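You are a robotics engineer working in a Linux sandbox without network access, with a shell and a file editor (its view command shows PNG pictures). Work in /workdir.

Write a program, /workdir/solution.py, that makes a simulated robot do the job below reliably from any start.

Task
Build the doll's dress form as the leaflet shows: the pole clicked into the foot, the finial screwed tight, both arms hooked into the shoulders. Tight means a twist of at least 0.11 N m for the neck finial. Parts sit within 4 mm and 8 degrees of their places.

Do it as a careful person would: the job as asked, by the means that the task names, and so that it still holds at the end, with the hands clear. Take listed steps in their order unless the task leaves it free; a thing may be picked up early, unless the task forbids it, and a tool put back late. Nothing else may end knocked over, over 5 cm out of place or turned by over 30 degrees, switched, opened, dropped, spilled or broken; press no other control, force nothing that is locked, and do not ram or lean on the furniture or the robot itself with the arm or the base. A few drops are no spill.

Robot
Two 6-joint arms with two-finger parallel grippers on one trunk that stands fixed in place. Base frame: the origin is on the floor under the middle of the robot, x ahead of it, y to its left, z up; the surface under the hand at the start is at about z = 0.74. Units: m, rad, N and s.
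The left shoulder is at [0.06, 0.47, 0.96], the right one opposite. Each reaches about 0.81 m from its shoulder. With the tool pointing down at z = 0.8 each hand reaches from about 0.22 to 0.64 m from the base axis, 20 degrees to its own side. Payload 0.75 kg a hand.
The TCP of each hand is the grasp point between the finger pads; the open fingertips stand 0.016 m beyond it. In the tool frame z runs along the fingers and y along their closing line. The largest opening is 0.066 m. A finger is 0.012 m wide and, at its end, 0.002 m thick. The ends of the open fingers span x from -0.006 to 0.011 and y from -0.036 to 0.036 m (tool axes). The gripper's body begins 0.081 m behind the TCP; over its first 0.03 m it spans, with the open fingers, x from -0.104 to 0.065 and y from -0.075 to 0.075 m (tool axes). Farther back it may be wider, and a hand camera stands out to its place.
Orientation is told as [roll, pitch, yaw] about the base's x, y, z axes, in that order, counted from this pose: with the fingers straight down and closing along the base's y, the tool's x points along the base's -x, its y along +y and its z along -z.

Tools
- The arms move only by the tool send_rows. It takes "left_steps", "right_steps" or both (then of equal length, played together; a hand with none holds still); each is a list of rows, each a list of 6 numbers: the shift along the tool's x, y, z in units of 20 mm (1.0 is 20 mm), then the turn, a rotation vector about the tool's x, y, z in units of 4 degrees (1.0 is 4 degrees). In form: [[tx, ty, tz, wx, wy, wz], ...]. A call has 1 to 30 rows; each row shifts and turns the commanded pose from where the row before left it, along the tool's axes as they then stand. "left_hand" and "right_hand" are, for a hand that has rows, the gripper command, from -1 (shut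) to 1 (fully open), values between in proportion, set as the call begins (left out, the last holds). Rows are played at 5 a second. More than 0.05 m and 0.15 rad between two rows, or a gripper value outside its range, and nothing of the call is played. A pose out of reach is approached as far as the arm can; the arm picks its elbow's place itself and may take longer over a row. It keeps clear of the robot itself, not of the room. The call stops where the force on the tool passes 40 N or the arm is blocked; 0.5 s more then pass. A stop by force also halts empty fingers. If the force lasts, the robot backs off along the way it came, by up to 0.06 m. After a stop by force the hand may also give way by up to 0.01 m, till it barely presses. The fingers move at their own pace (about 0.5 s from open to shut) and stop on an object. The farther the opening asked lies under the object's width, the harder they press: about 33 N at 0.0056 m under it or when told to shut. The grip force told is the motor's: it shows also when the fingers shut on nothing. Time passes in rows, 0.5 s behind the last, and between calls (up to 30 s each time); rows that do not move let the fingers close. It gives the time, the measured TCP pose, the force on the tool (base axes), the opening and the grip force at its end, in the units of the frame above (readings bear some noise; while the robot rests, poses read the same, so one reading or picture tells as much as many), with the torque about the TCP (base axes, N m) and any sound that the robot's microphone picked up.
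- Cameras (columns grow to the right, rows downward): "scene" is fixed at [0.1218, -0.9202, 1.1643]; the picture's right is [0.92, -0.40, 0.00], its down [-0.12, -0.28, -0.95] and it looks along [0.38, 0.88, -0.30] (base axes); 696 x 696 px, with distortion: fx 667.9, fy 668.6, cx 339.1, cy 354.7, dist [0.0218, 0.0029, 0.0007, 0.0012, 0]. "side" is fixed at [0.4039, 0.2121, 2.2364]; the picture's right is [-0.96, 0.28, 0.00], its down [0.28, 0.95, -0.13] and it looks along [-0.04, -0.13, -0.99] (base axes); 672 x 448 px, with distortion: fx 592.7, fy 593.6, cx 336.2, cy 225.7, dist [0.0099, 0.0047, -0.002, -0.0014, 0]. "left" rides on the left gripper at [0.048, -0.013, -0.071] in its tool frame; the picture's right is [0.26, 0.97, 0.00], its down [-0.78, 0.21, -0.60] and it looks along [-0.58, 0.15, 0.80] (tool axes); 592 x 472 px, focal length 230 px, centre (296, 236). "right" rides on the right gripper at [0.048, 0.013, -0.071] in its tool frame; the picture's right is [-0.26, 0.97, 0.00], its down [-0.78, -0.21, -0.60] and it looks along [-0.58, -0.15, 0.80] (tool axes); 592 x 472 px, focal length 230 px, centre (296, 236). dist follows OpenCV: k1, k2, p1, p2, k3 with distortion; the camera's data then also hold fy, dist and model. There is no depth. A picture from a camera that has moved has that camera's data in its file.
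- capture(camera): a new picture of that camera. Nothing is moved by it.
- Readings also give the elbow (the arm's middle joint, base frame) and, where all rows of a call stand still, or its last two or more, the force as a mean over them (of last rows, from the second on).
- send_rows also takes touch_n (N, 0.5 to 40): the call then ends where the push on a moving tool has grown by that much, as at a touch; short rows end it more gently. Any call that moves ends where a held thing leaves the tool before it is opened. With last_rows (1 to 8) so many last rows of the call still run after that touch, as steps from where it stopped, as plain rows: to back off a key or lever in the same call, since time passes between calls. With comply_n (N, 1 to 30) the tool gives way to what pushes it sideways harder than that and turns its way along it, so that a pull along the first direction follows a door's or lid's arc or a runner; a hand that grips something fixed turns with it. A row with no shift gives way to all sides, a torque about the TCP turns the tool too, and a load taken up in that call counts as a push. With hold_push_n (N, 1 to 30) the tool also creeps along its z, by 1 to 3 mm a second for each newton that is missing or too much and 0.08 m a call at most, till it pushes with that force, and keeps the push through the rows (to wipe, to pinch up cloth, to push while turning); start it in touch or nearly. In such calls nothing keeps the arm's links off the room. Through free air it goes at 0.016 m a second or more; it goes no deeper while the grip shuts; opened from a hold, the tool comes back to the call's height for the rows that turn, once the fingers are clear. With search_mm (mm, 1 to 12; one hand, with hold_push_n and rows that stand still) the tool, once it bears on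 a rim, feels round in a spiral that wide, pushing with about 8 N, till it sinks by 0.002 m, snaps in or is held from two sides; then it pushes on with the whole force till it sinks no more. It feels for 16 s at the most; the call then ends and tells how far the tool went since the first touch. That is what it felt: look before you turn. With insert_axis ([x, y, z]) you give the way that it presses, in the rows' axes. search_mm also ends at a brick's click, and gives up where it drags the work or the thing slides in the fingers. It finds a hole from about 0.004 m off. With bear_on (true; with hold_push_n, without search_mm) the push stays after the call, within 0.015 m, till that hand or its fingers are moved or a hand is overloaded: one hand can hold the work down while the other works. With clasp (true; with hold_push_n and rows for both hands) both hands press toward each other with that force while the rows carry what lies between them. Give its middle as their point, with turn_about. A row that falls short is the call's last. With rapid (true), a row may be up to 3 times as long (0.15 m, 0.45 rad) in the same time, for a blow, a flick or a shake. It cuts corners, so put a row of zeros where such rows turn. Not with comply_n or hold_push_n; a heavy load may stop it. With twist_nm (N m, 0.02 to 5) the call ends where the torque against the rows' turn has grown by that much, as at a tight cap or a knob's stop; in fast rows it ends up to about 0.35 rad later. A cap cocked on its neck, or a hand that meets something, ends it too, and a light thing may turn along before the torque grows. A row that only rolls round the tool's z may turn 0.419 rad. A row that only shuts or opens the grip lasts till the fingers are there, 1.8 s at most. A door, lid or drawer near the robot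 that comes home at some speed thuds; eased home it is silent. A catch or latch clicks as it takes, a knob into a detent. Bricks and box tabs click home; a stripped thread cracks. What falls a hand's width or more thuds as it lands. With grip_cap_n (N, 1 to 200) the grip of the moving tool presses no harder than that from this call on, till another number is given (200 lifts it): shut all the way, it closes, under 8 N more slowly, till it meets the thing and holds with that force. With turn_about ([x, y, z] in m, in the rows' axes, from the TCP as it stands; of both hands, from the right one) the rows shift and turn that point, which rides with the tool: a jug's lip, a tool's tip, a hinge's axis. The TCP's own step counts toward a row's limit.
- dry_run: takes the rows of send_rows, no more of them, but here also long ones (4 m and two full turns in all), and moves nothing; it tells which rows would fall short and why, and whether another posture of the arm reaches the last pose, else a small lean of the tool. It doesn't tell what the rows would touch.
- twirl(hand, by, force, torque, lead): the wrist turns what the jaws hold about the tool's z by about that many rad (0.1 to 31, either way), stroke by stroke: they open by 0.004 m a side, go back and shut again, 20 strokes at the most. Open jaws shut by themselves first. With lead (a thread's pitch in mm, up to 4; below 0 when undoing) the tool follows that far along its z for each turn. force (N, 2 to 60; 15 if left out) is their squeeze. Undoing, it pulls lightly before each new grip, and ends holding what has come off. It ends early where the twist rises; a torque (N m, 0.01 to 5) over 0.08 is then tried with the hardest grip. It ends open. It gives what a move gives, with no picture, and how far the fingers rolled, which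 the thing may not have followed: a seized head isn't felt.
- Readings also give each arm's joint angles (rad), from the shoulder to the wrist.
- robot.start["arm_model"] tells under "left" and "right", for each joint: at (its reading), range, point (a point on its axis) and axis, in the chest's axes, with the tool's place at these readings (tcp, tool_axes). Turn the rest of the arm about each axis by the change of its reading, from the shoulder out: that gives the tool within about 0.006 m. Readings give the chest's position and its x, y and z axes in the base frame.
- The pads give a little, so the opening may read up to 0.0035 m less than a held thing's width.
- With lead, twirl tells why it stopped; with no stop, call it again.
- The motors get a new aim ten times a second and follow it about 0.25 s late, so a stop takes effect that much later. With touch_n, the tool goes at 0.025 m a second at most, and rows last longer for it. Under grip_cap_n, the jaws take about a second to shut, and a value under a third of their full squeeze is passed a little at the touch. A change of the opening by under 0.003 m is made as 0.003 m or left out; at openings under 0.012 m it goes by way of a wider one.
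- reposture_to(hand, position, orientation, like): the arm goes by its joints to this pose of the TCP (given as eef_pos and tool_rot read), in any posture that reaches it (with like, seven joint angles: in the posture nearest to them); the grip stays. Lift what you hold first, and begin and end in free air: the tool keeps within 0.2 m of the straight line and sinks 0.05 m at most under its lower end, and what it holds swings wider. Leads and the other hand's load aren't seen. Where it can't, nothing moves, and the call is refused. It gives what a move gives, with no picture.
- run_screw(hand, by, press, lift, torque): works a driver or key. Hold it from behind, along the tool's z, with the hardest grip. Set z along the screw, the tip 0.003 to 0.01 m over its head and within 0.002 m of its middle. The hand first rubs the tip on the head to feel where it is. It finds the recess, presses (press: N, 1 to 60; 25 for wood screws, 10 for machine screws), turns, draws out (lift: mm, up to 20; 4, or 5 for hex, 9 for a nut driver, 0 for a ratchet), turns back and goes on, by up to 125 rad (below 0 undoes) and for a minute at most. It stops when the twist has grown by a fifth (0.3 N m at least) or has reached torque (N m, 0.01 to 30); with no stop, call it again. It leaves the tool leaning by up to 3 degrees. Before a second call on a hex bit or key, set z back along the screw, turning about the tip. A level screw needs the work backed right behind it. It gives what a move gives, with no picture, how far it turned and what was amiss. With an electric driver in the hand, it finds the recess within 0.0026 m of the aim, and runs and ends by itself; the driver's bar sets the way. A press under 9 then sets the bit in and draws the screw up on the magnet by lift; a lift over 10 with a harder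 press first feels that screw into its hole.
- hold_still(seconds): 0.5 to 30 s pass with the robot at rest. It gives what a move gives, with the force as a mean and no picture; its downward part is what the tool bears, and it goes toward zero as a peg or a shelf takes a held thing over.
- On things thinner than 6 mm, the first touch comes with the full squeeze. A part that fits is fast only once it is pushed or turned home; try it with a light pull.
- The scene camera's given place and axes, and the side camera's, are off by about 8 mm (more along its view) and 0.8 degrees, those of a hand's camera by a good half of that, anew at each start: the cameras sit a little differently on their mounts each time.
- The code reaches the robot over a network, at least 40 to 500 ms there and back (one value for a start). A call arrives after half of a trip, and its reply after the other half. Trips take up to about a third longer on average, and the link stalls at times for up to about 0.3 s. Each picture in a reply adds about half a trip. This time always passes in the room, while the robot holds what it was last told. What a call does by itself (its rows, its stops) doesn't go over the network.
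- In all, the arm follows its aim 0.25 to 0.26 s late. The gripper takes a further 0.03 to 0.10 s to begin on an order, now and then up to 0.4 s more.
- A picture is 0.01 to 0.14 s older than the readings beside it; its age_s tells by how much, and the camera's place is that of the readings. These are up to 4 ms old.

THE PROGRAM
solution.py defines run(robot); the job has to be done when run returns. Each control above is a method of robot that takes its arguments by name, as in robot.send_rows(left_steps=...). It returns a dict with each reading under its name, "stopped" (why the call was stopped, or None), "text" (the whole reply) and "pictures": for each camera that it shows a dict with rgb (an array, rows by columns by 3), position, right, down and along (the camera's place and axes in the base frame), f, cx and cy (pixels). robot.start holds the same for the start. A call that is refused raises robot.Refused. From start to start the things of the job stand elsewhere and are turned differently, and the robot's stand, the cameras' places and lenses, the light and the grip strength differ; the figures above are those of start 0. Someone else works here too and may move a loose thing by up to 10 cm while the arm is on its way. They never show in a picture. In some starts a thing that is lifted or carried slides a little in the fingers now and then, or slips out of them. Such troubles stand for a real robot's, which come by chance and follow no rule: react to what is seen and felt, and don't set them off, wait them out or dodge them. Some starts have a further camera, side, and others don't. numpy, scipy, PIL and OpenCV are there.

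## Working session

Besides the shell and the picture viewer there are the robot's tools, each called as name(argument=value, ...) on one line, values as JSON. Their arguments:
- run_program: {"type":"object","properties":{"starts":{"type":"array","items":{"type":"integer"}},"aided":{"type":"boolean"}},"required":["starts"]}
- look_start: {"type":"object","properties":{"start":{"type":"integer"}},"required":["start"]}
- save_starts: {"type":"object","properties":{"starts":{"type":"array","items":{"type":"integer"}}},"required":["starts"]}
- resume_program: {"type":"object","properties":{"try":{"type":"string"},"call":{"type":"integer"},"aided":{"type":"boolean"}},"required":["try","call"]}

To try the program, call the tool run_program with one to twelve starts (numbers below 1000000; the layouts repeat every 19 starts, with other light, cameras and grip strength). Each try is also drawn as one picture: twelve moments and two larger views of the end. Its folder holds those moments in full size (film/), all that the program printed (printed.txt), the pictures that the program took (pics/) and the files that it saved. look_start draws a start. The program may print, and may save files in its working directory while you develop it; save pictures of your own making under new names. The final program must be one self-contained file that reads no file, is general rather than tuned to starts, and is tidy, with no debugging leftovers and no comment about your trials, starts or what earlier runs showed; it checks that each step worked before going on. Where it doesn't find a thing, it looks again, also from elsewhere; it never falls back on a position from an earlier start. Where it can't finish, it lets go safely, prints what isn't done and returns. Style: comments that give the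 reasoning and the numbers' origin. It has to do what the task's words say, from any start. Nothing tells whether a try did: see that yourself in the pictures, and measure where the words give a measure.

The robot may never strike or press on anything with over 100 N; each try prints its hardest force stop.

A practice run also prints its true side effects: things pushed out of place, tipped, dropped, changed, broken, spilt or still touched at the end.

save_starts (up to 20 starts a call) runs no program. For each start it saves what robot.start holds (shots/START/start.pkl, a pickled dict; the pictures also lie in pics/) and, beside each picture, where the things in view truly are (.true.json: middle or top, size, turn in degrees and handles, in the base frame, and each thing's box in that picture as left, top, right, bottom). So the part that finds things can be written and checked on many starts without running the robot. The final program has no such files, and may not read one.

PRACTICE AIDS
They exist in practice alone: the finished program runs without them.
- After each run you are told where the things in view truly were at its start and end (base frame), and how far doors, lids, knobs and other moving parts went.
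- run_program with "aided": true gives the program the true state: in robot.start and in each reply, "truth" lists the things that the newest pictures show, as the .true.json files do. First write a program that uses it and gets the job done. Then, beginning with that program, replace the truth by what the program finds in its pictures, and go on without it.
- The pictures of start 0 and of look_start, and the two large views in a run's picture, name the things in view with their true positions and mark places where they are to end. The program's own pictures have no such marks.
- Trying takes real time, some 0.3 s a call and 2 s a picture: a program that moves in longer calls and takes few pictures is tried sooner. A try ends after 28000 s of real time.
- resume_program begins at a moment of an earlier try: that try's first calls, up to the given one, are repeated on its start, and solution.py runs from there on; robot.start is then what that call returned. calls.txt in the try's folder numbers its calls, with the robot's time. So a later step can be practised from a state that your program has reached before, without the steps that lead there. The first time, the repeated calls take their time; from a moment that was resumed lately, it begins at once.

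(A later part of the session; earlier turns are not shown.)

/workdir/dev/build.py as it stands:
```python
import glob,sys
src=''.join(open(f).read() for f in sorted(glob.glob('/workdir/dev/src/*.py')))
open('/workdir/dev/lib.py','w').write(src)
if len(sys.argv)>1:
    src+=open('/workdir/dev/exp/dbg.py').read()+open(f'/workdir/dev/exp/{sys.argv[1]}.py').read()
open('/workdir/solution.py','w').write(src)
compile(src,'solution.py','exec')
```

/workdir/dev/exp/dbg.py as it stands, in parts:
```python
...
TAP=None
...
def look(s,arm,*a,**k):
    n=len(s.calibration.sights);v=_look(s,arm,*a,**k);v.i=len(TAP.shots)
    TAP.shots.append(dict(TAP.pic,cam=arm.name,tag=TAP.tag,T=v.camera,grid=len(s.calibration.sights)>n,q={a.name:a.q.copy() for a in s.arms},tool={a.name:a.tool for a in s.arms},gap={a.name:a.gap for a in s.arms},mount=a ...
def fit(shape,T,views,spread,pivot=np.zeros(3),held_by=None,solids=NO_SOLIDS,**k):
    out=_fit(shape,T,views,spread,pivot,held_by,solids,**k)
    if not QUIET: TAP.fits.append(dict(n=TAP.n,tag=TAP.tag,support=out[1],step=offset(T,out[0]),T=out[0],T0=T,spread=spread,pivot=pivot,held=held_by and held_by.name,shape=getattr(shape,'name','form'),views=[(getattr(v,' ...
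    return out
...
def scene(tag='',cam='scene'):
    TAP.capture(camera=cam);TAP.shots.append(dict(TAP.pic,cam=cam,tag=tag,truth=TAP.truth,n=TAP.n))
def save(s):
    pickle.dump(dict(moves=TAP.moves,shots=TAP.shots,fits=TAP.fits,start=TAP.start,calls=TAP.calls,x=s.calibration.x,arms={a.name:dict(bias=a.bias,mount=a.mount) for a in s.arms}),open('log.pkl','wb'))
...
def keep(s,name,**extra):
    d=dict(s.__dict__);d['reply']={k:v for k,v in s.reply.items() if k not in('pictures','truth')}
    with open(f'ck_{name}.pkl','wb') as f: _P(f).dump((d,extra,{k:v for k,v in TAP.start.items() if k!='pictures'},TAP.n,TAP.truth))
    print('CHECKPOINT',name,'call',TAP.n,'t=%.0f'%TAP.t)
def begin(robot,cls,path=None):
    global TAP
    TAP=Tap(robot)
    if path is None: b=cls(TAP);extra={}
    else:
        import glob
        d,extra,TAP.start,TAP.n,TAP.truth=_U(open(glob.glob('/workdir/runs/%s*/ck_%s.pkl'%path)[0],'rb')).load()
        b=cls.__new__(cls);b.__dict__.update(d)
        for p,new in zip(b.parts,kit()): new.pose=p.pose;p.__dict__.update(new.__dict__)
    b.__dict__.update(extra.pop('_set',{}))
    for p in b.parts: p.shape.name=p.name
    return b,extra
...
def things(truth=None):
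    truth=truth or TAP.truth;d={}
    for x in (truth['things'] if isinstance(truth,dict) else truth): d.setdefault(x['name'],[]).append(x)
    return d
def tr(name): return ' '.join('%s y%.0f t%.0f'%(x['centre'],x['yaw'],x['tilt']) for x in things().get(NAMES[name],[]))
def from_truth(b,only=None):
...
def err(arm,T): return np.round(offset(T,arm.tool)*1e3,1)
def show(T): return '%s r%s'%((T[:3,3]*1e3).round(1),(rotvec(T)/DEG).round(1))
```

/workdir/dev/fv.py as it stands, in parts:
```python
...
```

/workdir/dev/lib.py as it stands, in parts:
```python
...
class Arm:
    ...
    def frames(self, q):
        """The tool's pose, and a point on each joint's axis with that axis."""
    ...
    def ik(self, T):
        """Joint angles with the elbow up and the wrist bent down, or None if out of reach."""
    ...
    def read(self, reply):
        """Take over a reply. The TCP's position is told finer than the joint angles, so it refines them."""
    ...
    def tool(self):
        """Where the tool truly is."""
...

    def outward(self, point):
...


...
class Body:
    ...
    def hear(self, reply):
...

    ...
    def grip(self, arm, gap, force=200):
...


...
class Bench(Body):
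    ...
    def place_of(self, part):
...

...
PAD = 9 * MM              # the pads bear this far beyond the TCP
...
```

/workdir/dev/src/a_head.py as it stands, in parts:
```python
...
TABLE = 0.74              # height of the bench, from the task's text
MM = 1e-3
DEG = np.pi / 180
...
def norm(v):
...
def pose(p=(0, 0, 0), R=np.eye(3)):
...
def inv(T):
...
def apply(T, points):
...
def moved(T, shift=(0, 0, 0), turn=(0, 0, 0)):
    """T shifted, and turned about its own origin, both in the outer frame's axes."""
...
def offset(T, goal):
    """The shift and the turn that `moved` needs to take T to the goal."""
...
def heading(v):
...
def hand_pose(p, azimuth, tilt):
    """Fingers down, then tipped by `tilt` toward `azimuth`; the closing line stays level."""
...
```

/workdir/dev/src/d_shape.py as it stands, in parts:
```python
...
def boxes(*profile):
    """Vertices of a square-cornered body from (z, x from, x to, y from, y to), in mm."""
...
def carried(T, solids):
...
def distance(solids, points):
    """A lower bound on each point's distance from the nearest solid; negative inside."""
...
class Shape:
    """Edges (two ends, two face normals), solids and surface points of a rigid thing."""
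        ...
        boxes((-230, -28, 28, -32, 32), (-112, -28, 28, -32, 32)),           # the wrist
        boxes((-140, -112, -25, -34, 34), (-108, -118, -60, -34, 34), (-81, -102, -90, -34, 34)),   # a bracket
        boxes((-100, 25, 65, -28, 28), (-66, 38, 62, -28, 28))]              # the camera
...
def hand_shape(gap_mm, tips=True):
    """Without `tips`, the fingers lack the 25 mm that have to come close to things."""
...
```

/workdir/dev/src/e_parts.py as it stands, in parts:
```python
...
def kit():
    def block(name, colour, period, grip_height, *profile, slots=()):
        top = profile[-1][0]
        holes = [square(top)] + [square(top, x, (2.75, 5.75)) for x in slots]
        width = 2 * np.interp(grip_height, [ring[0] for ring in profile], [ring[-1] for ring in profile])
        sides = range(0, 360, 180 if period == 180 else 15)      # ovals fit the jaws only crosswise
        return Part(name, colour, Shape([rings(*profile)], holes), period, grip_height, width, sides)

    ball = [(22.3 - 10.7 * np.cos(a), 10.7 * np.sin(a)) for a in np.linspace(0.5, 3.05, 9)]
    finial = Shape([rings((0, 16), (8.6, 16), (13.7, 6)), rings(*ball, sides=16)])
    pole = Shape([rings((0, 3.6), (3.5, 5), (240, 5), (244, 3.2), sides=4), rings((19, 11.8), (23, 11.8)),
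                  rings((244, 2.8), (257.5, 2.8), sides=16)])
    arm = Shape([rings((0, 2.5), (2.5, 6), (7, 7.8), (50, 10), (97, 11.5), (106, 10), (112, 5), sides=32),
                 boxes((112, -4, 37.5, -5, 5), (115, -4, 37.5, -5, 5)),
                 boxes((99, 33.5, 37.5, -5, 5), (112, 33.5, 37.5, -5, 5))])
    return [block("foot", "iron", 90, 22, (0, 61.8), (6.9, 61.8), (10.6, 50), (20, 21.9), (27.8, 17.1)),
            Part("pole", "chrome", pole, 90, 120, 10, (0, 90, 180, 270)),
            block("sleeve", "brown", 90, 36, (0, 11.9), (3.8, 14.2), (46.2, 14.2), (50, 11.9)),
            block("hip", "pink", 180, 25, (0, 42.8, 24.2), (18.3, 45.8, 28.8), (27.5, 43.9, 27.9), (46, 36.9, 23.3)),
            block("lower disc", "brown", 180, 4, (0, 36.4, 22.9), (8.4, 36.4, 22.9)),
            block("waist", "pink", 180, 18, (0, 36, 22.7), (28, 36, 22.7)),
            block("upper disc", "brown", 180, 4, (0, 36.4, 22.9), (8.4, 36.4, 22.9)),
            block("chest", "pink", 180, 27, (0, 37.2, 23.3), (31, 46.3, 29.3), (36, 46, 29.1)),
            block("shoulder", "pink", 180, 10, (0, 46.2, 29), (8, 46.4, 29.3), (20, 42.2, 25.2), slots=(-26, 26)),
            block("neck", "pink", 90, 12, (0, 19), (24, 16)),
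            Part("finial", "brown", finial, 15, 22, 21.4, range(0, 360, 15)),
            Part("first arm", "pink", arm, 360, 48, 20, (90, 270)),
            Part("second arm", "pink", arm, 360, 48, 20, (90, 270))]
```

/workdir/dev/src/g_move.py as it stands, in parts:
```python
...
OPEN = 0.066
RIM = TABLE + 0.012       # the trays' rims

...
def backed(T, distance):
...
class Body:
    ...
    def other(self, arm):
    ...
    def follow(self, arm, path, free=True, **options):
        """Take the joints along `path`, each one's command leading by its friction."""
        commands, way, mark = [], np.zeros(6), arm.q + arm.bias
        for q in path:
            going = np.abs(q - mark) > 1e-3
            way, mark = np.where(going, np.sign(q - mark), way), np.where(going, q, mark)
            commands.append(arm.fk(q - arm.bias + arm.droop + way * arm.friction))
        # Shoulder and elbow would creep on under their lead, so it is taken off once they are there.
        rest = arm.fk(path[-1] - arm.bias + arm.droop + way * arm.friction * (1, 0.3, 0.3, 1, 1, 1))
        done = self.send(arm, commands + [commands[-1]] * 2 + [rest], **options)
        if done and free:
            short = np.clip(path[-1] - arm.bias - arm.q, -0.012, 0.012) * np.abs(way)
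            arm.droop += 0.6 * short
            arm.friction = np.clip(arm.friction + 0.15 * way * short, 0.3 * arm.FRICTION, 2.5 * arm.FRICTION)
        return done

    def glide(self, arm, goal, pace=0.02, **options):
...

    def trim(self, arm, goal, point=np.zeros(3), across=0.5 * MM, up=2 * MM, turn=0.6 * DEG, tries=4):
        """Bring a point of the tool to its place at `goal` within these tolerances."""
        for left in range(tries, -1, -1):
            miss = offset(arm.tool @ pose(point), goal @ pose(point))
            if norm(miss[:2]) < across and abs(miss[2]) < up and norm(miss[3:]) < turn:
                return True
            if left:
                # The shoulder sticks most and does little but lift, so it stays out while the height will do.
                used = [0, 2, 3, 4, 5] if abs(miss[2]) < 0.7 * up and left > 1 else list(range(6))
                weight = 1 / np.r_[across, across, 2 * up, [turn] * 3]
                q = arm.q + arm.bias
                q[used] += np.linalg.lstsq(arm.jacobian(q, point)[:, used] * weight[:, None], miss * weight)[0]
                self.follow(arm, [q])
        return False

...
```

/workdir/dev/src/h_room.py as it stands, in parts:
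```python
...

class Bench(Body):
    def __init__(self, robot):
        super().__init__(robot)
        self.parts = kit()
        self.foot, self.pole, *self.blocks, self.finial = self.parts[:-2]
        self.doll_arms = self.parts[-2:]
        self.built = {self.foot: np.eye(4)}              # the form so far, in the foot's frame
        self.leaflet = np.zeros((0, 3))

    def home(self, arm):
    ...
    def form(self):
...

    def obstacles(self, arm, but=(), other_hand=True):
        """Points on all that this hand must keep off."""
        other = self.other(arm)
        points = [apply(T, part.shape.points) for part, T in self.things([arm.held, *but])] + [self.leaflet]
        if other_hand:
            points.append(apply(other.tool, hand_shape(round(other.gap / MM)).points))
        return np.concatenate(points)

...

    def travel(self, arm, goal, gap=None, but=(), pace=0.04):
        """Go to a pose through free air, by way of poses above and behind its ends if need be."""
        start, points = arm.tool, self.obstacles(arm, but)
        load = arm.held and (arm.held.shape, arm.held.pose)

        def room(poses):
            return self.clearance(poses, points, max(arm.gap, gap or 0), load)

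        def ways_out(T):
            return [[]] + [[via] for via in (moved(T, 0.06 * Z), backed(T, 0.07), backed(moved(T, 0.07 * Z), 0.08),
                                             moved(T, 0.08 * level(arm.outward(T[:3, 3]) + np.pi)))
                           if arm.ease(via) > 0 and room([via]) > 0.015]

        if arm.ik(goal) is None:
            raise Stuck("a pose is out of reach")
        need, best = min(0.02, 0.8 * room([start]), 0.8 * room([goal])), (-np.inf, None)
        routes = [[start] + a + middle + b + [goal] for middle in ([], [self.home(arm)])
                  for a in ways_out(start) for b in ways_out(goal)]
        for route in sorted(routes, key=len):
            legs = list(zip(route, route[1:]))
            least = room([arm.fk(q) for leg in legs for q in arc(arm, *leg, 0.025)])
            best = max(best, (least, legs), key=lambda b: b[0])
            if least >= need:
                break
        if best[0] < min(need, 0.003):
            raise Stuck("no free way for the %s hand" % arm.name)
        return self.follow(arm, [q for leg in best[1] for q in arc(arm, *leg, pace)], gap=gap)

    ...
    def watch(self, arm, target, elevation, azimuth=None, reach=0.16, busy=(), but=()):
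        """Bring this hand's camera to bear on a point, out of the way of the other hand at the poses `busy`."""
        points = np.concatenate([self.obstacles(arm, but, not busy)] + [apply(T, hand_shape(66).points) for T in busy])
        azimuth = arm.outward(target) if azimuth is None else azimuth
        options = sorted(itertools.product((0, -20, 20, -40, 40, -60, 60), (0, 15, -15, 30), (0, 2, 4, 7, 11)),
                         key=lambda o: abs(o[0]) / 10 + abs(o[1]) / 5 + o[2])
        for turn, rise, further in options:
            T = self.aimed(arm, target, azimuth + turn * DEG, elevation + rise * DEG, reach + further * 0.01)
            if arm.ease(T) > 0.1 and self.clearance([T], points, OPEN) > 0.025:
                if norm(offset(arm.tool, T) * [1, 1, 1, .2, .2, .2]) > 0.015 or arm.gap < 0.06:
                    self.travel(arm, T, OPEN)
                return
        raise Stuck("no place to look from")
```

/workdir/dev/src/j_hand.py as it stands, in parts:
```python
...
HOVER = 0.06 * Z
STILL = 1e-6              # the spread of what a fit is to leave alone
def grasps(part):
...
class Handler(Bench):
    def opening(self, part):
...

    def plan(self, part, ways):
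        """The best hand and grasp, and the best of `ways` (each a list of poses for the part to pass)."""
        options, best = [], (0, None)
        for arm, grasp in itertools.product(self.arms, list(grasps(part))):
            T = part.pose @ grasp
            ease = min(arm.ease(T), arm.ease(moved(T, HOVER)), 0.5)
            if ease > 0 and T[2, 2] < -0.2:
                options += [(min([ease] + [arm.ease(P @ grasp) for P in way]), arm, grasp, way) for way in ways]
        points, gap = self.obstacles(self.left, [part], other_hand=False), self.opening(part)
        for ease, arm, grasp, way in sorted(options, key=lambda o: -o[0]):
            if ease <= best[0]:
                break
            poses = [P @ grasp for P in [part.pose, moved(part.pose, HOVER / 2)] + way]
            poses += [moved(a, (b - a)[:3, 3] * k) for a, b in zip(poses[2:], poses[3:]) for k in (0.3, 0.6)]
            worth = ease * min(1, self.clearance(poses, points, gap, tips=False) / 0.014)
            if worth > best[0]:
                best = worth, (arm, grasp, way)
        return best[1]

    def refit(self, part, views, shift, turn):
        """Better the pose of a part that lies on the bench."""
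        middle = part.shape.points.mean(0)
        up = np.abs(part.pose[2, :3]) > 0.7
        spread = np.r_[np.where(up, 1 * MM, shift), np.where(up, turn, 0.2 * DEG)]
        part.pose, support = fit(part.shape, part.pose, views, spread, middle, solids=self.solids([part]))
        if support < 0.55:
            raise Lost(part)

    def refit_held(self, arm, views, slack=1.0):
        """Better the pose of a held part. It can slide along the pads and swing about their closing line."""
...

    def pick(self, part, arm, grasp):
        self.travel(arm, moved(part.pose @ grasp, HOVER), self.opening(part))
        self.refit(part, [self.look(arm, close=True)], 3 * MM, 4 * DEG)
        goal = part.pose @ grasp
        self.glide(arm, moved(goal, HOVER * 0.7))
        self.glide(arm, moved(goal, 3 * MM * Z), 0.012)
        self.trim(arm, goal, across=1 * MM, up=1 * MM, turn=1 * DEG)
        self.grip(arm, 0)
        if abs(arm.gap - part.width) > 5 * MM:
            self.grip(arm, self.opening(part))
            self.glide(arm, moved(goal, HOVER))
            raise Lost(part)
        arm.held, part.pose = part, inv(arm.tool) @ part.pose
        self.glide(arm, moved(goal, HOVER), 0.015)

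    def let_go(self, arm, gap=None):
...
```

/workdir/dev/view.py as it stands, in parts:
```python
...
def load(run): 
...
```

```bash
cd /workdir/dev; python3 view.py 015; ls ../runs/015_start0/film; python3 fv.py 015 | cut -c1-150; python3 fv.py 015 "[1,6,11]" 4 380
```

```text
[(0, 'right', 'sleeve'), (1, 'left', 'sleeve'), (2, 'right', 'sleeve'), (3, 'left', 'sleeve'), (4, 'right', 'sleeve'), (5, 'left', 'sleeve'), (6, 'left', 'hip'), (7, 'left', 'hip'), (8, 'right', 'hip'), (9, 'left', 'hip'), (10, 'right', 'hip'), (11, 'right', 'hip'), (12, 'left', 'lower disc'), (13, 'left', 'lower disc'), (14, 'right', 'lower disc'), (15, 'left', 'lower disc'), (16, 'right', 'lower disc'), (17, 'right', 'lower disc')]
00_92s.png
01_108s.png
02_114s.png
03_131s.png
04_149s.png
05_168s.png
06_178s.png
07_199s.png
08_222s.png
09_248s.png
10_263s.png
11_288s.png
0 72 sleeve sleeve 0.92 [ 2.  -0.3  0.2 -0.1  0.3  3.4] [(0, 106)]
1 84 sleeve sleeve 0.70 [-0.3  0.5  1.   1.7 -2.3  7.8] [(1, 67), (2, 110)]
2 84 sleeve form 0.61 [-0.1  0.1 -0.7  0.   0.   0. ] [(1, 50), (2, 53)]
3 89 sleeve sleeve 0.75 [ 0.2  0.1 -0.4  4.1  7.9  0.2] [(3, 67), (4, 110)]
4 89 sleeve form 0.95 [ 0.4 -0.3 -0.   0.   0.   0. ] [(3, 20), (4, 17)]
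5 96 hip hip 0.72 [-0.1 -0.5 -0.6 -0.   0.2 -2.4] [(6, 152)]
6 107 hip hip 0.54 [ 0.4 -0.1  1.3 -2.2 32.2  2.4] [(7, 159), (8, 113)]
7 107 hip form 0.75 [ 1.2  0.2 -0.1  0.   0.   0. ] [(7, 17), (8, 54)]
8 115 hip hip 0.46 [-0.  -0.9  0.4  6.9  4.4 -0.9] [(9, 157), (10, 127)]
9 115 hip form 0.88 [-0.  -0.1 -0.   0.   0.   0. ] [(9, 13), (10, 30)]
10 123 lower disc lower disc 0.86 [-0.   0.3 -0.2 -0.3 -0.  -8. ] [(12, 132)]
11 134 lower disc lower disc 0.63 [ -0.7  -0.6   1.1 -43.2  -3.1  24.8] [(13, 182), (14, 78)]
12 134 lower disc form 0.79 [0.  0.3 0.2 0.  0.  0. ] [(13, 87), (14, 54)]
13 142 lower disc lower disc 0.67 [ 0.3 -0.1 -0.8 -9.6 17.2  8. ] [(15, 180), (16, 69)]
14 142 lower disc form 0.60 [-0.5 -0.4 -0.5  0.   0.   0. ] [(15, 113), (16, 49)]
```

View /workdir/pics/v.png

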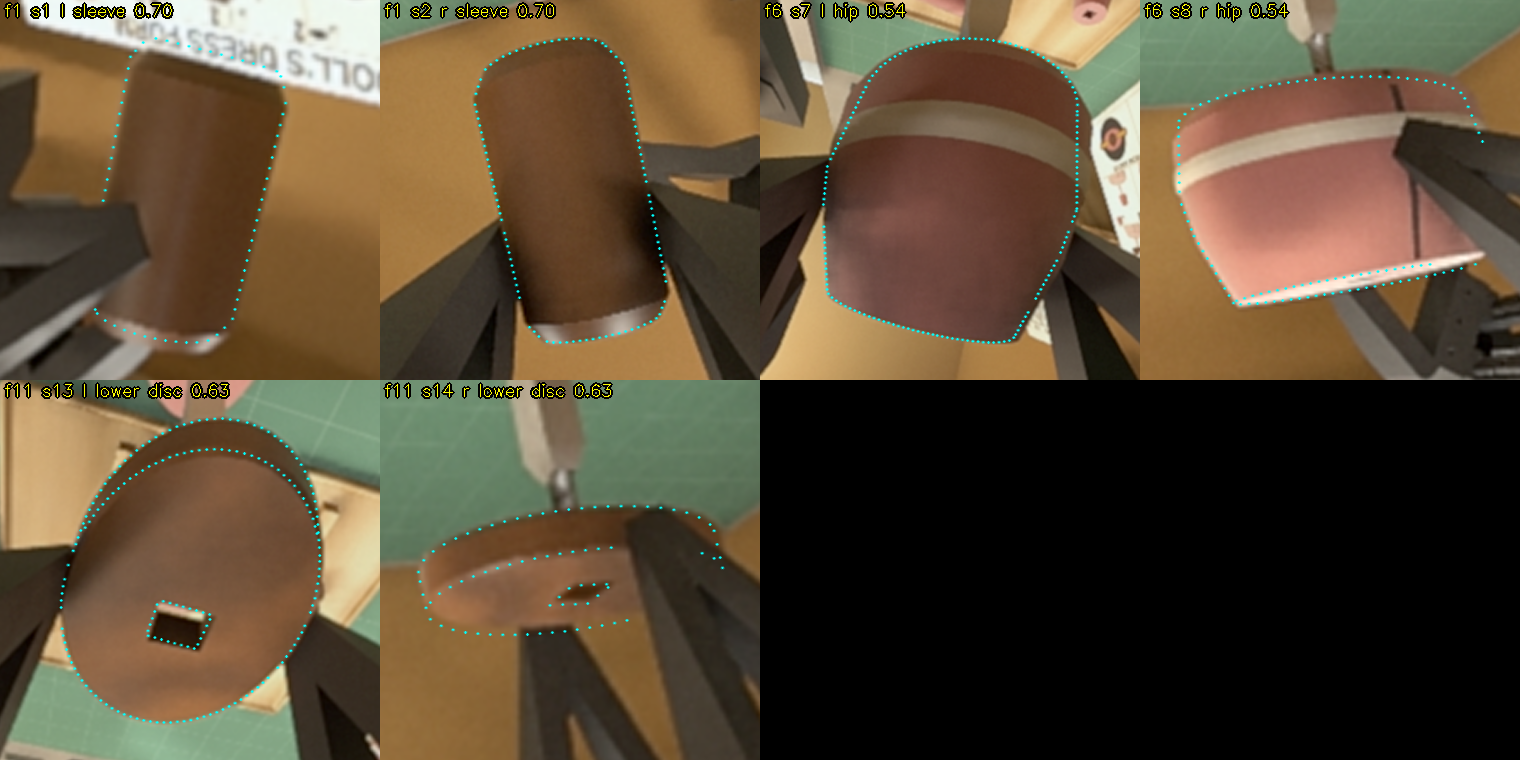

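```bash
cd /workdir/dev; cat > an8.py <<'E'
from view import *
from lib import *
np.set_printoptions(precision=1,suppress=True,linewidth=220)
L=load(sys.argv[1]);lo,hi=int(sys.argv[2]),int(sys.argv[3])
for m in L['moves']:
    if lo<=m['n']<=hi:
        print(m['n'],m['arm'][0],m['rows'],'want',(m['goal']-m['q0'])*1e3,'miss',(m['q']-m['goal'])*1e3,'dr',m['droop']*1e3,'e',m['e'][:3]*1e3)
print(m['friction']*1e3)
E
python3 an8.py 015 103 113; python3 an8.py 015 130 140
```

```text
103 l 38 want [ -332.   -621.5   140.7  1431.4  -859.7 -4122. ] miss [  0.3 -10.4  11.5  -0.4   4.8  -4. ] dr [  3.8 -10.2   7.8   2.9  -0.4  -2.4] e [-3.6  2.1  0.3]
104 r 11 want [ 751.5  378.3 -463.7 -860.  -238.3 1035. ] miss [  8.2   7.9  -0.3 -10.9   3.7  12. ] dr [ 1.7  4.  -3.9 -1.8  0.9  4.6] e [-2.4  2.1 -3. ]
105 l 3 want [ -1.   25.4  30.6  43.8 -33.8 -57.5] miss [ 1.5 -1.1  2.3  1.3 -6.3 -1.5] dr [ 3.6 -3.9  0.9  3.1 -3.3  0. ] e [ 0.2 -0.2 -0.1]
108 l 1 want [-16.    3.1  25.2  68.6   1.1 -70.6] miss [ 4.  -0.7 -1.5 -6.2 -1.9  3.6] dr [ 2.7 -3.3 -0.5  2.3  0.5  1. ] e [-1.  -0.8  0.2]
109 l 1 want [-3.3  0.   1.3  5.1  2.3 -2.1] miss [-0.  -0.3  1.1  4.6  2.5 -6.9] dr [ 0.4 -2.9  0.4  6.1  1.6 -1.2] e [-0.7 -0.2  0.3]
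110 l 1 want [ 0.1  0.  -1.  -4.7 -2.8  7.1] miss [-0.5 -0.   1.3  1.6  2.9 -1.1] dr [ 0.4 -2.9 -0.3  3.3  0.   2.9] e [-0.6  0.2 -0.3]
111 l 1 want [-0.1  1.7 -1.7 -0.8 -1.1 -0.4] miss [-0.1 -1.2  1.6  1.8 -6.2  0.4] dr [ 0.4 -2.9 -0.3  2.4 -1.7  3.6] e [0.9 0.1 0.3]
112 l 3 want [  0.1  15.3  22.3  30.5 -10.5 -47.4] miss [-0.5  0.9  2.6  1.5  1.3  0.4] dr [ 0.4 -2.1 -1.2  2.4  2.1  3.6] e [-0.5  0.3 -1.2]
113 l 3 want [  0.5  20.   26.9  43.8 -21.7 -64.9] miss [-0.8 -0.4  1.  -0.7  3.3  4.9] dr [ 0.4 -2.1 -1.2  2.4  2.1  3.6] e [-0.6  0.4 -0.2]
[ 1.7 18.2  7.7  4.6  4.3  0.9]
130 l 29 want [  273.8   170.4 -1117.2   596.9   451.1 -3145.4] miss [ 0.1 16.  -2.8 -8.1  0.3 -1.6] dr [-2.4 -1.6  2.3 -3.8  3.3 -1.1] e [ 2.3 -0.4 -7.4]
131 r 10 want [ 800.8  299.8 -398.6 -880.1 -194.1 1073.7] miss [  8.6   4.3   6.5 -17.    4.5  17.3] dr [-0.4  6.5 -3.3 -2.4 -1.9  3.3] e [-2.1  0.4 -3.1]
132 l 2 want [ -0.1 -14.7  61.   11.4 -58.2 -11.9] miss [ 0.8  6.9  0.7 -3.2  2.2  4.9] dr [-2.4 -8.8  3.9  1.   3.1 -0.1] e [ 0.1  0.2 -4. ]
135 l 1 want [-18.4   0.    0.5  39.6   6.4  -8.9] miss [ 1.5 -0.2  0.4 -3.2 -3.3  1.9] dr [ -2.4 -12.9   3.5   3.    1.8  -3. ] e [ 0.2 -0.4 -0.1]
136 l 1 want [-1.3  0.   0.3  2.7  2.9 -1.2] miss [-0.3 -0.8  0.1  0.4  0.8  1.2] dr [ -3.3 -12.9   3.5   4.8   3.8  -4.2] e [-0.1  0.2  0.4]
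137 l 1 want [ 0.3  0.   1.3 -0.4 -2.4 -1.3] miss [-0.4  0.1 -1.1  0.4  6.  -6.7] dr [ -3.1 -12.9   3.5   4.6   3.3  -4.9] e [-0.6  0.7  0.1]
138 l 1 want [ -0.2  16.7 -26.3  -1.1  24.6   9.3] miss [ -0.8   1.5  -5.  -10.6   7.4   5.7] dr [ -3.1 -12.9   4.2   4.6  -0.3  -0.9] e [1.5 1.8 0.1]
139 l 3 want [  0.8   0.3  42.2  13.5 -45.  -16.5] miss [-1.1 -0.1 -0.2  4.4 -2.1  4.5] dr [ -3.1 -13.8   7.2  10.9  -4.8  -4.3] e [ 0.2 -0.5  0.5]
140 l 4 want [  1.1   4.9  46.4  -0.1 -47.  -18.9] miss [ 0.7 -2.9  2.7  1.  -4.  -0.1] dr [ -3.1 -13.8   7.2  10.9  -4.8  -4.3] e [-0.3 -0.3  0.8]
[ 1.7 18.2  7.7  4.6  4.3  0.9]
```

```bash
cd /workdir/dev; python3 - <<'E'
p='src/g_move.py';s=open(p).read()
s=s.replace("across=0.5 * MM, up=2 * MM, turn=0.6 * DEG, tries=4","across=0.8 * MM, up=2.5 * MM, turn=1 * DEG, tries=5")
s=s.replace("if abs(miss[2]) < 0.7 * up and left > 1 else","if abs(miss[2]) < up else")
s=s.replace("arm.droop += 0.6 * short","arm.droop += 0.5 * short")
open(p,'w').write(s)

p='src/d_shape.py';s=open(p).read()
s=s.replace("boxes((-140, -112, -25, -34, 34), (-108, -118, -60, -34, 34), (-81, -102, -90, -34, 34)),   # a bracket","boxes((-140, -112, -23, -34, 34), (-108, -118, -23, -34, 34), (-81, -104, -23, -34, 34)),   # a bracket")
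open(p,'w').write(s)

p='src/h_room.py';s=open(p).read()
a=s.index("    def obstacles(");b=s.index("    def travel(")
s=s[:a]+'''    def obstacles(self, but=()):
        """Points on all that the hands must keep off."""
        return np.concatenate([apply(T, part.shape.points) for part, T in self.things(but)] + [self.surroundings])

    def arm_points(self, arm, T):
        elbow, wrist = arm.frames(arm.ik(T))[1][2:4]
        forearm = np.linspace(elbow, wrist, 10)[:, None] + FOREARM * np.r_[np.eye(3), -np.eye(3)]
        return np.r_[apply(T, hand_shape(round(arm.gap / MM)).points), forearm.reshape(-1, 3)]

    def clearance(self, arm, poses, points, gap, load=None, tips=True):
        """The least room that an arm, with a `load` (shape, pose in the tool), has at these poses."""
        shape = hand_shape(round(gap / MM), tips)
        if load:
            shape = Shape(parts=[(shape, np.eye(4)), load])
        room = 0.1
        for T in poses:
            own, near = apply(T, shape.points), apply(inv(T), points)
            near = near[((near > shape.points.min(0) - room) & (near < shape.points.max(0) + room)).all(1)]
            elbow, wrist = arm.frames(arm.ik(T))[1][2:4]
            share = np.clip((points - elbow) @ (wrist - elbow) / arm.lengths[1] ** 2, 0, 1)
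            room = min(room, own[:, 2].min() - TRAY,
                       np.maximum(own[:, 0] - 0.18, own[:, 2] - 0.84).min(),         # the robot's own stand
                       np.linalg.norm(points - elbow - np.outer(share, wrist - elbow), axis=1).min() - FOREARM,
                       distance(shape.solids, near).min() if len(near) else room)
        return room

'''+s[b:]
s=s.replace("self.leaflet = np.zeros((0, 3))","self.surroundings = np.zeros((0, 3))             # points on the trays' rims and the leaflet")
s=s.replace("start, points = arm.tool, self.obstacles(arm, but)","other, start = self.other(arm), arm.tool\n        points = np.r_[self.obstacles([arm.held, *but]), self.arm_points(other, other.tool)]")
s=s.replace("self.clearance(poses, points,","self.clearance(arm, poses, points,")
s=s.replace("        points = np.concatenate([self.obstacles(arm, but, not busy)] + [apply(T, hand_shape(66).points) for T in busy])\n","        other = self.other(arm)\n        points = np.concatenate([self.obstacles(but)] + [self.arm_points(other, T) for T in [other.tool, *busy]])\n")
s=s.replace("self.clearance([T], points, OPEN)","self.clearance(arm, [T], points, OPEN)")
s=s.replace("class Bench(Body):","FOREARM = 0.045           # half the thickness of forearm and wrist\n\n\nclass Bench(Body):")
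open(p,'w').write(s)
p='src/g_move.py';s=open(p).read()
s=s.replace("RIM = TABLE + 0.012       # the trays' rims","TRAY, RIM = TABLE + 0.005, TABLE + 0.012       # the trays' floors and rims")
open(p,'w').write(s)

p='src/j_hand.py';s=open(p).read()
a=s.index("    def plan(");b=s.index("    def refit(")
s=s[:a]+'''    def plan(self, part, ways):
        """The best hand, grasp and way for a part. A way is a merit and the poses that the part is to pass."""
        options, best = [], (0, None)
        for arm, grasp in itertools.product(self.arms, list(grasps(part))):
            T = part.pose @ grasp
            ease = min(arm.ease(T), arm.ease(moved(T, HOVER)), 0.5)
            if ease > 0 and T[2, 2] < -0.2:
                for merit, way in ways:
                    least = min([ease] + [arm.ease(P @ grasp) for P in way])
                    if least > 0:
                        swing = np.abs(arm.ik(T) - arm.ik(way[0] @ grasp)).max()
                        options.append((merit * least / (1 + swing ** 2 / 10), arm, grasp, way))
        points, gap = self.obstacles([part]), self.opening(part)
        for worth, arm, grasp, way in sorted(options, key=lambda o: -o[0]):
            if worth <= best[0]:
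                break
            poses = [P @ grasp for P in [part.pose, moved(part.pose, HOVER / 2)] + way]
            poses += [moved(a, (b - a)[:3, 3] * k) for a, b in zip(poses[2:], poses[3:]) for k in (0.3, 0.6)]
            worth *= min(1, self.clearance(arm, poses, points, gap, tips=False) / 0.014)
            if worth > best[0]:
                best = worth, (arm, grasp, way)
        return best[1]

'''+s[b:]
s=s.replace('''    def pick(self''','''    def compare(self, arm):
        """See a held part and the form from both hands, and better where each is against the other."""
        own, far, part = self.look(arm, close=True), self.look(self.other(arm), close=True), arm.held
        self.refit_held(arm, [own], 2)
        # The arms' readings disagree by a millimetre or two, so the far view is set right by the part itself.
        place = arm.tool @ part.pose
        seen, _ = fit(part.shape, place, [far], [1.5 * MM] * 3 + [STILL] * 3, solids=self.solids([part]))
        far.camera = moved(far.camera, (place - seen)[:3, 3])
        support = self.refit_held(arm, [own, far], 0.7)
        self.foot.pose, _ = fit(self.form(), self.foot.pose, [own, far], [1.5 * MM] * 2 + [1 * MM] + [STILL] * 3,
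                                solids=carried(arm.tool @ part.pose, part.shape.solids))
        return support

    def pick(self''')
open(p,'w').write(s)

p='src/e_parts.py';s=open(p).read()
s=s.replace('finial, 15, 22, 21.4,','finial, 15, 4, 32,')
open(p,'w').write(s)
p='exp/dbg.py';s=open(p).read()
s=s.replace("b=cls.__new__(cls);b.__dict__.update(d)","b=cls.__new__(cls);b.surroundings=np.zeros((0,3));b.__dict__.update(d)")
open(p,'w').write(s)
E
cat > exp/e5.py <<'E'
def thread(b,block):
    foot,pole=b.foot,b.pole;TAP.tag=block.name
    tip=(b.built[pole]@pose(pole.height*Z))[2,3]
    top=max([.032]+[T[2,3]+p.height for p,T in b.built.items() if p in b.blocks])
    if block is b.finial: ways=[(1,[foot.pose@pose(z*Z)@t for z in(tip+.025,top)]) for t in block.turns[::2]]
    else: ways=[(1/(1+60*d),[foot.pose@pose(z*Z)@t for z in(tip+.025,top+d)]) for t in block.turns for d in(0,.01,.02)]
    arm,grasp,way=b.plan(block,ways);helper=b.other(arm);seat=inv(foot.pose)@way[-1];low=seat[2,3];seat[2,3]=top
    print('==',block.name,arm.name,'tilt %.0f'%(np.arccos(-grasp[2,2])/DEG),'az %.0f %.0f'%(heading((block.pose@grasp)[:3,2])/DEG,heading((way[0]@grasp)[:3,2])/DEG),'drop',round(low-top,3))
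    b.travel(helper,b.home(helper),OPEN)
    b.pick(block,arm,grasp);print('gap',arm.gap,block.width)
    def at(z): return foot.pose@pose(z*Z,seat[:3,:3])@inv(block.pose)
    def rel(): return show(inv(foot.pose@pose(tip*Z,seat[:3,:3]))@arm.tool@block.pose)
    b.travel(arm,at(tip+.025))
    b.watch(helper,apply(foot.pose,(tip+.01)*Z),15*DEG,helper.side*35*DEG,.15,busy=[at(tip+.025),at(top)])
    def see():
        p0,f0=block.pose,foot.pose;s=b.compare(arm)
        print('  held',offset(p0,block.pose)*1e3,'%.2f form'%s,offset(f0,foot.pose)[:3]*1e3,'rel',rel(),tr(block.name)[:60])
    b.glide(arm,at(tip+.008),.008);see()
    print('  trim',b.trim(arm,at(tip+.004),block.pose[:3,3]),rel())
    if block is b.finial:
        keep(b,'finial')
        for z in(-.002,-.007,-.012):
            b.glide(arm,at(tip+z),.003,free=False);print('  ',z,rel(),arm.force);b.look(helper);print(tr('finial'))
    else:
        for z in(-.008,-.024):
            b.glide(arm,at(tip+z),.005,free=False);print('  ',z,rel(),arm.force)
        b.glide(arm,at(low),.01,free=False);print('  down',err(arm,at(low)),arm.force)
    b.let_go(arm);b.built[block]=seat
    b.glide(arm,backed(arm.tool,.06));b.look(helper);print('  ',tr(block.name),'| want z %.4f'%(TABLE+top+block.height/2),tr('foot'))
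def run(robot):
    b,_=begin(robot,Handler,('015','three'))
    try:
        b.foot.pose=moved(b.foot.pose,turn=2*DEG*Z)
        for block in b.blocks[3:]+[b.finial]:
            for i in range(2):
                try:
                    thread(b,block);break
                except Lost: print('lost');scene();from_truth(b,[block])
        keep(b,'all')
    except Exception: traceback.print_exc(file=sys.stdout)
    save(b)
E
python3 build.py e5
```

```text
(no output)
```

resume_program(try="015_start0", call=146, aided=true)

```text
start 0: the program ran to its end; ended at 564 s after 136 calls; force stops 0; side effects: none; picture: runs/016_start0/film.png
truly, at the start (base frame, m): dress form foot middle [0.43, 0.06, 0.754], turned -90.0 degrees; pole sleeve middle [0.524, -0.291, 0.77], turned 80.0 degrees; hip block middle [0.3, 0.245, 0.768], turned -90.0 degrees; waist disc middle [0.3, 0.38, 0.749], turned -90.0 degrees; waist block middle [0.4, 0.245, 0.759], turned -90.0 degrees; waist disc middle [0.421, 0.375, 0.749], turned -115.0 degrees; chest block middle [0.5, 0.245, 0.763], turned -90.0 degrees; shoulder block middle [0.5, 0.38, 0.755], turned -90.0 degrees; neck block middle [0.5, -0.21, 0.757], turned -90.0 degrees; padded arm middle [0.365, -0.173, 0.753], turned -90.0 degrees; padded arm middle [0.365, -0.258, 0.753], turned -90.0 degrees; square pole middle [0.402, -0.09, 0.762], turned -90.0 degrees; neck finial middle [0.5, -0.15, 0.761], turned -90.0 degrees; form block tray middle [0.4, 0.31, 0.746], turned -90.0 degrees; form fittings tray middle [0.4, -0.19, 0.748], turned -90.0 degrees
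truly, at the end (base frame, m): dress form foot middle [0.351, 0.054, 0.754], turned -89.0 degrees; pole sleeve middle [0.352, 0.054, 0.797], turned 92.0 degrees; hip block middle [0.352, 0.053, 0.845], turned 92.0 degrees; waist disc middle [0.351, 0.053, 0.872], turned 92.0 degrees; waist block middle [0.351, 0.054, 0.891], turned -88.0 degrees; waist disc middle [0.352, 0.053, 0.909], turned 91.0 degrees; chest block middle [0.352, 0.054, 0.932], turned -88.0 degrees; shoulder block middle [0.351, 0.053, 0.96], turned -88.0 degrees; neck block middle [0.352, 0.053, 0.982], turned -89.0 degrees; padded arm middle [0.365, -0.173, 0.753], turned -90.0 degrees; padded arm middle [0.365, -0.258, 0.753], turned -90.0 degrees; square pole middle [0.351, 0.054, 0.878], turned 1.0 degrees; neck finial middle [0.351, 0.054, 1.016], turned -88.0 degrees; form fittings tray middle [0.4, -0.19, 0.748], turned -90.0 degrees; form block tray middle [0.4, 0.31, 0.746], turned -90.0 degrees
] y93 t1
  trim True [ 0.6 -0.4  2.3] r[ 0.6 -0.5 -0. ]
   -0.008 [-0.3 -0.2 -7.1] r[ 0.1 -0.  -0. ] [ 3.2 -3.4  2.4]
   -0.024 [ -0.1  -0.1 -24.8] r[-0.  0. -0.] [ 4.9 -3.6  4.2]
  down [-0.1 -0.   1.9 -3.2  1.6 -2.4] [ 1.8 -1.   3.7]
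   [0.351, 0.053, 0.872] y92 t0 [0.352, 0.053, 0.909] y91 t0 | want z 0.9086 [0.351, 0.054, 0.754] y-88 t0
== chest left tilt 10 az -90 -88 drop -0.0
gap 0.0559 0.05705161290322581
  held [-0.2  0.1  0.1 -1.9 -7.1  6.8] 0.92 form [-0.3  0.7  0.7] rel [-0.   1.5  8.1] r[ 0.6 -0.2 -0.1] [0.353, 0.054, 1.033] y-88 t0
  trim True [-0.6  0.   4.5] r[ 0.2 -0.  -0.1]
   -0.008 [-0.1  0.6 -8.6] r[0.1 0.1 0.2] [ 5.5 -7.1  3. ]
   -0.024 [ -0.3   0.  -22.4] r[ 0.1 -0.1  0.2] [ 5.4 -5.1  1.2]
  down [ 0.3 -0.2  1.2 -3.   1.2 -0.4] [ 5.7 -8.3  5. ]
   [0.352, 0.054, 0.932] y-88 t0 | want z 0.9308 [0.351, 0.054, 0.754] y-88 t0
== shoulder left tilt 10 az -90 -88 drop 0.0
gap 0.057 0.05723333333333334
  held [-0.2  1.  -0.4  5.  -3.1  0.9] 0.60 form [-0.2  0.3  0.5] rel [0.  3.  8.3] r[ 0.3  0.1 -0.2] [0.354, 0.054, 1.025] y-88 t0
  trim True [-0.6  0.1  4.5] r[0.3 0.  0.2]
   -0.008 [-0.2 -0.  -7.5] r[-0.1  0.1  0.1] [ 3.1 -4.2  2.9]
   -0.024 [ -0.4   0.4 -23.6] r[ 0.1  0.2 -0.1] [-5.9  6.9 -6.8]
  down [ 0.1  0.3  0.4  0.6 -1.2 -1.3] [-2.9  4.  -2.8]
   [0.352, 0.054, 0.96] y-88 t0 | want z 0.9588 [0.351, 0.054, 0.754] y-88 t0
== neck right tilt 35 az 90 92 drop 0.0
gap 0.0354 0.035
  held [-0.8 -1.1 -0.1  0.5 -3.7 -5.9] 0.88 form [-1.4 -0.7 -0.3] rel [-1.8  3.8  7. ] r[0.6 0.1 0.1] [0.355, 0.056, 1.026] y-88 t1
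  trim True [0.  0.1 4.8] r[-0.  -0.2 -0. ]
   -0.008 [-0.6  0.8 -7.2] r[ 0.1  0.1 -0.1] [ 7.6 10.4  1.1]
   -0.024 [ -0.2   0.2 -19.9] r[0.1 0.2 0. ] [7.  8.  4.3]
  down [ 0.2 -0.1  7.9  8.5 -5.   2.7] [4.  4.5 3.1]
   [0.352, 0.054, 0.982] y-88 t0 | want z 0.9808 [0.351, 0.054, 0.754] y-88 t0
== finial right tilt 30 az 75 77 drop 0.0
gap 0.0305 0.032
  held [ 0.4 -0.1 -0.8 13.9  8.7 -6. ] 0.73 form [ 0.2  0.7 -0.5] rel [ 1.  -0.3  9.2] r[ 0.9 -0.8 -0.1] [0.351, 0.053, 1.032] y-88 t1
  trim True [0.1 0.6 5. ] r[ 0.4 -0.   0.1]
CHECKPOINT finial call 273 t=552
   -0.002 [-0.4  0.5 -0.8] r[0.1 0.3 0. ] [ 6.8 11.8  6.3]
[0.352, 0.054, 1.022] y-88 t1
   -0.007 [-0.1  0.5 -4.8] r[0.4 0.2 0.1] [4.  7.7 5.6]
[0.352, 0.054, 1.018] y-88 t0
   -0.012 [-1.3 -0.1 -7.3] r[0.4 0.6 0.2] [-4.7 -6.1  1.9]
[0.352, 0.055, 1.016] y-88 t0
   [0.351, 0.054, 1.016] y-88 t0 | want z 1.0093 [0.351, 0.054, 0.754] y-89 t0
CHECKPOINT all call 282 t=564
```

```bash
cd /workdir/dev; cat > exp/e6.py <<'E'
def run(robot):
    b,_=begin(robot,Handler,('016','all'));L,R=b.arms;foot,fin=b.foot,b.finial
    try:
        b.built[fin]=moved(b.built[fin],.007*Z)
        b.travel(R,b.home(R),OPEN)
        p=apply(b.place_of(fin),.022*Z);G=backed(hand_pose(p,L.outward(p),0),PAD);print('ease',L.ease(G),L.ease(moved(G,.035*Z)))
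        b.travel(L,moved(G,.035*Z),.036);v=b.look(L,True)
        T,s=fit(b.form(),foot.pose,[v],[1.5*MM]*2+[1*MM]+[STILL]*3);print(offset(foot.pose,T)*1e3,s);foot.pose=T
        p=apply(b.place_of(fin),.022*Z);G=backed(hand_pose(p,L.outward(p),0),PAD)
        b.glide(L,G,.01);print(b.trim(L,G));b.watch(R,p,10*DEG);b.look(R)
        b.grip(L,0,15);print('gap',L.gap);b.look(R);keep(b,'grip')
        for i in range(5):
            b.hear(TAP.twirl(hand='left',by=6.28,force=15,torque=.2,lead=1.));print(err(L,G),L.gap,b.reply['left_torque'],{k:v for k,v in b.reply.items() if not k.startswith(('left_','right_','chest','text','pict','truth'))})
            b.look(R);print(tr('finial'),tr('foot'))
    except Exception: traceback.print_exc(file=sys.stdout)
    save(b)
E
python3 build.py e6
```

```text
(no output)
```

resume_program(try="016_start0", call=282, aided=true)

```text
start 0: the program ran to its end; ended at 715 s after 19 calls; force stops 0; side effects: none; picture: runs/017_start0/film.png
truly, at the start (base frame, m): dress form foot middle [0.43, 0.06, 0.754], turned -90.0 degrees; pole sleeve middle [0.524, -0.291, 0.77], turned 80.0 degrees; hip block middle [0.3, 0.245, 0.768], turned -90.0 degrees; waist disc middle [0.3, 0.38, 0.749], turned -90.0 degrees; waist block middle [0.4, 0.245, 0.759], turned -90.0 degrees; waist disc middle [0.421, 0.375, 0.749], turned -115.0 degrees; chest block middle [0.5, 0.245, 0.763], turned -90.0 degrees; shoulder block middle [0.5, 0.38, 0.755], turned -90.0 degrees; neck block middle [0.5, -0.21, 0.757], turned -90.0 degrees; padded arm middle [0.365, -0.173, 0.753], turned -90.0 degrees; padded arm middle [0.365, -0.258, 0.753], turned -90.0 degrees; square pole middle [0.402, -0.09, 0.762], turned -90.0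 degrees; neck finial middle [0.5, -0.15, 0.761], turned -90.0 degrees; form block tray middle [0.4, 0.31, 0.746], turned -90.0 degrees; form fittings tray middle [0.4, -0.19, 0.748], turned -90.0 degrees
truly, at the end (base frame, m): dress form foot middle [0.351, 0.054, 0.754], turned -89.0 degrees; pole sleeve middle [0.351, 0.054, 0.797], turned 91.0 degrees; hip block middle [0.352, 0.053, 0.845], turned 92.0 degrees; waist disc middle [0.351, 0.053, 0.872], turned 92.0 degrees; waist block middle [0.351, 0.054, 0.891], turned -89.0 degrees; waist disc middle [0.352, 0.053, 0.909], turned 91.0 degrees; chest block middle [0.352, 0.053, 0.932], turned -88.0 degrees; shoulder block middle [0.352, 0.053, 0.96], turned -89.0 degrees; neck block middle [0.352, 0.053, 0.982], turned -89.0 degrees; padded arm middle [0.365, -0.173, 0.753], turned -90.0 degrees; padded arm middle [0.365, -0.258, 0.753], turned -90.0 degrees; square pole middle [0.351, 0.054, 0.878], turned 1.0 degrees; neck finial middle [0.351, 0.054, 1.015], turned 38.0 degrees; form fittings tray middle [0.4, -0.19, 0.748], turned -90.0 degrees; form block tray middle [0.4, 0.31, 0.746], turned -90.0 degrees
ease 0.44591173745938656 0.23141895181818772
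[ 1.  -0.4  0.6  0.   0.   0. ] 0.7142857142857143
True
gap 0.0197
CHECKPOINT grip call 291 t=584
  [292] STOPPED the arm has no room for the strokes
  [292] fingers rolled: 4.119
  [292] strokes: 6
[   -1.4    -0.2     5.6     1.6     5.  -2834. ] 0.0194 [0.17, 0.07, 0.07] {'stopped': 'the arm has no room for the strokes', 'time_s': 620.8, 'fingers rolled': 4.119, 'strokes': 6}
[0.351, 0.054, 1.015] y38 t0 [0.351, 0.054, 0.754] y-89 t0
  [294] STOPPED the arm has no room for the strokes
  [294] fingers rolled: 0.052
  [294] strokes: 3
[   -2.2     1.2     6.      2.1    21.7 -3099. ] 0.0197 [0.06, 0.24, -0.04] {'stopped': 'the arm has no room for the strokes', 'time_s': 644.1, 'fingers rolled': 0.052, 'strokes': 3}
[0.351, 0.054, 1.015] y38 t0 [0.351, 0.054, 0.754] y-89 t0
  [296] STOPPED the arm has no room for the strokes
  [296] fingers rolled: 0.052
  [296] strokes: 3
[   -4.      1.9     2.9     6.9    43.2 -3102.9] 0.02 [-0.34, -0.15, 0.0] {'stopped': 'the arm has no room for the strokes', 'time_s': 667.0, 'fingers rolled': 0.052, 'strokes': 3}
[0.35, 0.054, 1.015] y38 t0 [0.351, 0.054, 0.754] y-89 t0
  [298] STOPPED the force on the tool changed by as much as was asked; the commanded pose is now the measured one
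  [298] fingers rolled: 0.017
  [298] strokes: 1
[   -7.      1.6    55.1    14.     16.4 -3099.8] 0.0659 [-0.24, -0.22, 0.04] {'stopped': 'the force on the tool changed by as much as was asked; the commanded pose is now the measured one', 'time_s': 709.3, 'fingers rolled': 0.017, 'strokes': 1}
[0.351, 0.054, 1.015] y38 t0 [0.351, 0.054, 0.754] y-89 t0
  [300] STOPPED the jaws are shut, and hold nothing
  [300] fingers rolled: 0.0
  [300] strokes: 0
[   -7.1     0.1    50.8    15.1    24.4 -3105.5] 0.0 [0.32, 0.16, 0.04] {'stopped': 'the jaws are shut, and hold nothing', 'time_s': 714.6, 'fingers rolled': 0.0, 'strokes': 0}
[0.351, 0.054, 1.015] y38 t0 [0.351, 0.054, 0.754] y-89 t0
```

```bash
cd /workdir/dev; python3 - <<'E'
from view import *
L=load('017')
print(L['start']['arm_model']['left']['range'])
for k,a,r in L['calls']:
    if k!='capture': print(k,r['left_joint angles'],[v for x,v in r.items() if 'allow' in x],r['left_eef_pos'],r['right_eef_pos'])
print([r['text'] for k,a,r in L['calls'] if k=='twirl'][0][-420:])
E
python3 view.py 017 "[2,3,4]" 3 - 0.8
```

```text
[[-3.05433, 3.05433], [-1.81514, 1.22173], [0.0, 0.0], [0.03491, 3.10669], [-3.05433, 3.05433], [-1.8326, 2.19911], [-3.05433, 3.05433]]
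send_rows [1.25, -0.255, 0.0, 2.164, -1.124, 0.616, 1.45] [[2.793, -3.142]] [0.286, 0.1217, 1.0643] [0.3291, -0.3024, 0.9834]
send_rows [0.951, 0.625, 0.0, 0.606, 0.026, 1.908, 0.028] [[2.967, -2.967]] [0.3506, 0.054, 1.0685] [0.3286, -0.3027, 0.9829]
send_rows [0.949, 0.581, 0.0, 0.819, 0.021, 1.738, 0.031] [[2.967, -2.967]] [0.3537, 0.0522, 1.0292] [0.3285, -0.3029, 0.9828]
send_rows [0.951, 0.571, 0.0, 0.829, 0.021, 1.747, 0.033] [[2.967, -2.967]] [0.3513, 0.0553, 1.0316] [0.3284, -0.3029, 0.9828]
send_rows [0.951, 0.571, 0.0, 0.827, 0.019, 1.747, 0.033] [[1.571, -4.538]] [0.3513, 0.055, 1.0325] [0.2823, -0.0278, 1.075]
send_rows [0.951, 0.567, 0.0, 0.829, 0.024, 1.745, 0.033] [[2.967, -2.967]] [0.3508, 0.0546, 1.0332] [0.2821, -0.0276, 1.0751]
twirl [0.955, 0.572, 0.0, 0.801, 0.019, 1.768, -2.794] [] [0.3498, 0.0545, 1.0387] [0.2813, -0.0271, 1.0756]
twirl [0.956, 0.574, 0.0, 0.799, 0.012, 1.778, -3.058] [] [0.3489, 0.0558, 1.0391] [0.2813, -0.0271, 1.0757]
twirl [0.963, 0.572, 0.0, 0.812, 0.002, 1.778, -3.058] [] [0.3472, 0.0564, 1.036] [0.2812, -0.0271, 1.0757]
twirl [0.967, 0.656, 0.0, 0.48, 0.007, 2.009, -3.054] [] [0.3442, 0.0565, 1.0882] [0.2812, -0.027, 1.0758]
twirl [0.969, 0.656, 0.0, 0.496, 0.003, 1.997, -3.058] [] [0.3441, 0.055, 1.0839] [0.2812, -0.027, 1.0758]
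ol_rot: [-0.093, -1.136, 0.789]
right_force: [0.7, 0.8, 0.2]
right_torque: [0.02, 0.02, 0.0]
right_finger_gap: 0.0659
right_grip_force: 0.0
right_joint angles: [1.328, -0.014, 0.0, 1.929, -1.3, 0.599, 1.508]
right_elbow: [0.0731, -0.416, 1.261]
chest position: [-0.0, 0.0, 0.96]
chest axes: [[1.0, 0.0, 0.0], [0.0, 1.0, 0.0], [0.0, 0.0, 1.0]]
fingers rolled: 4.119
strokes: 6
stopped: the arm has no room for the strokes
```

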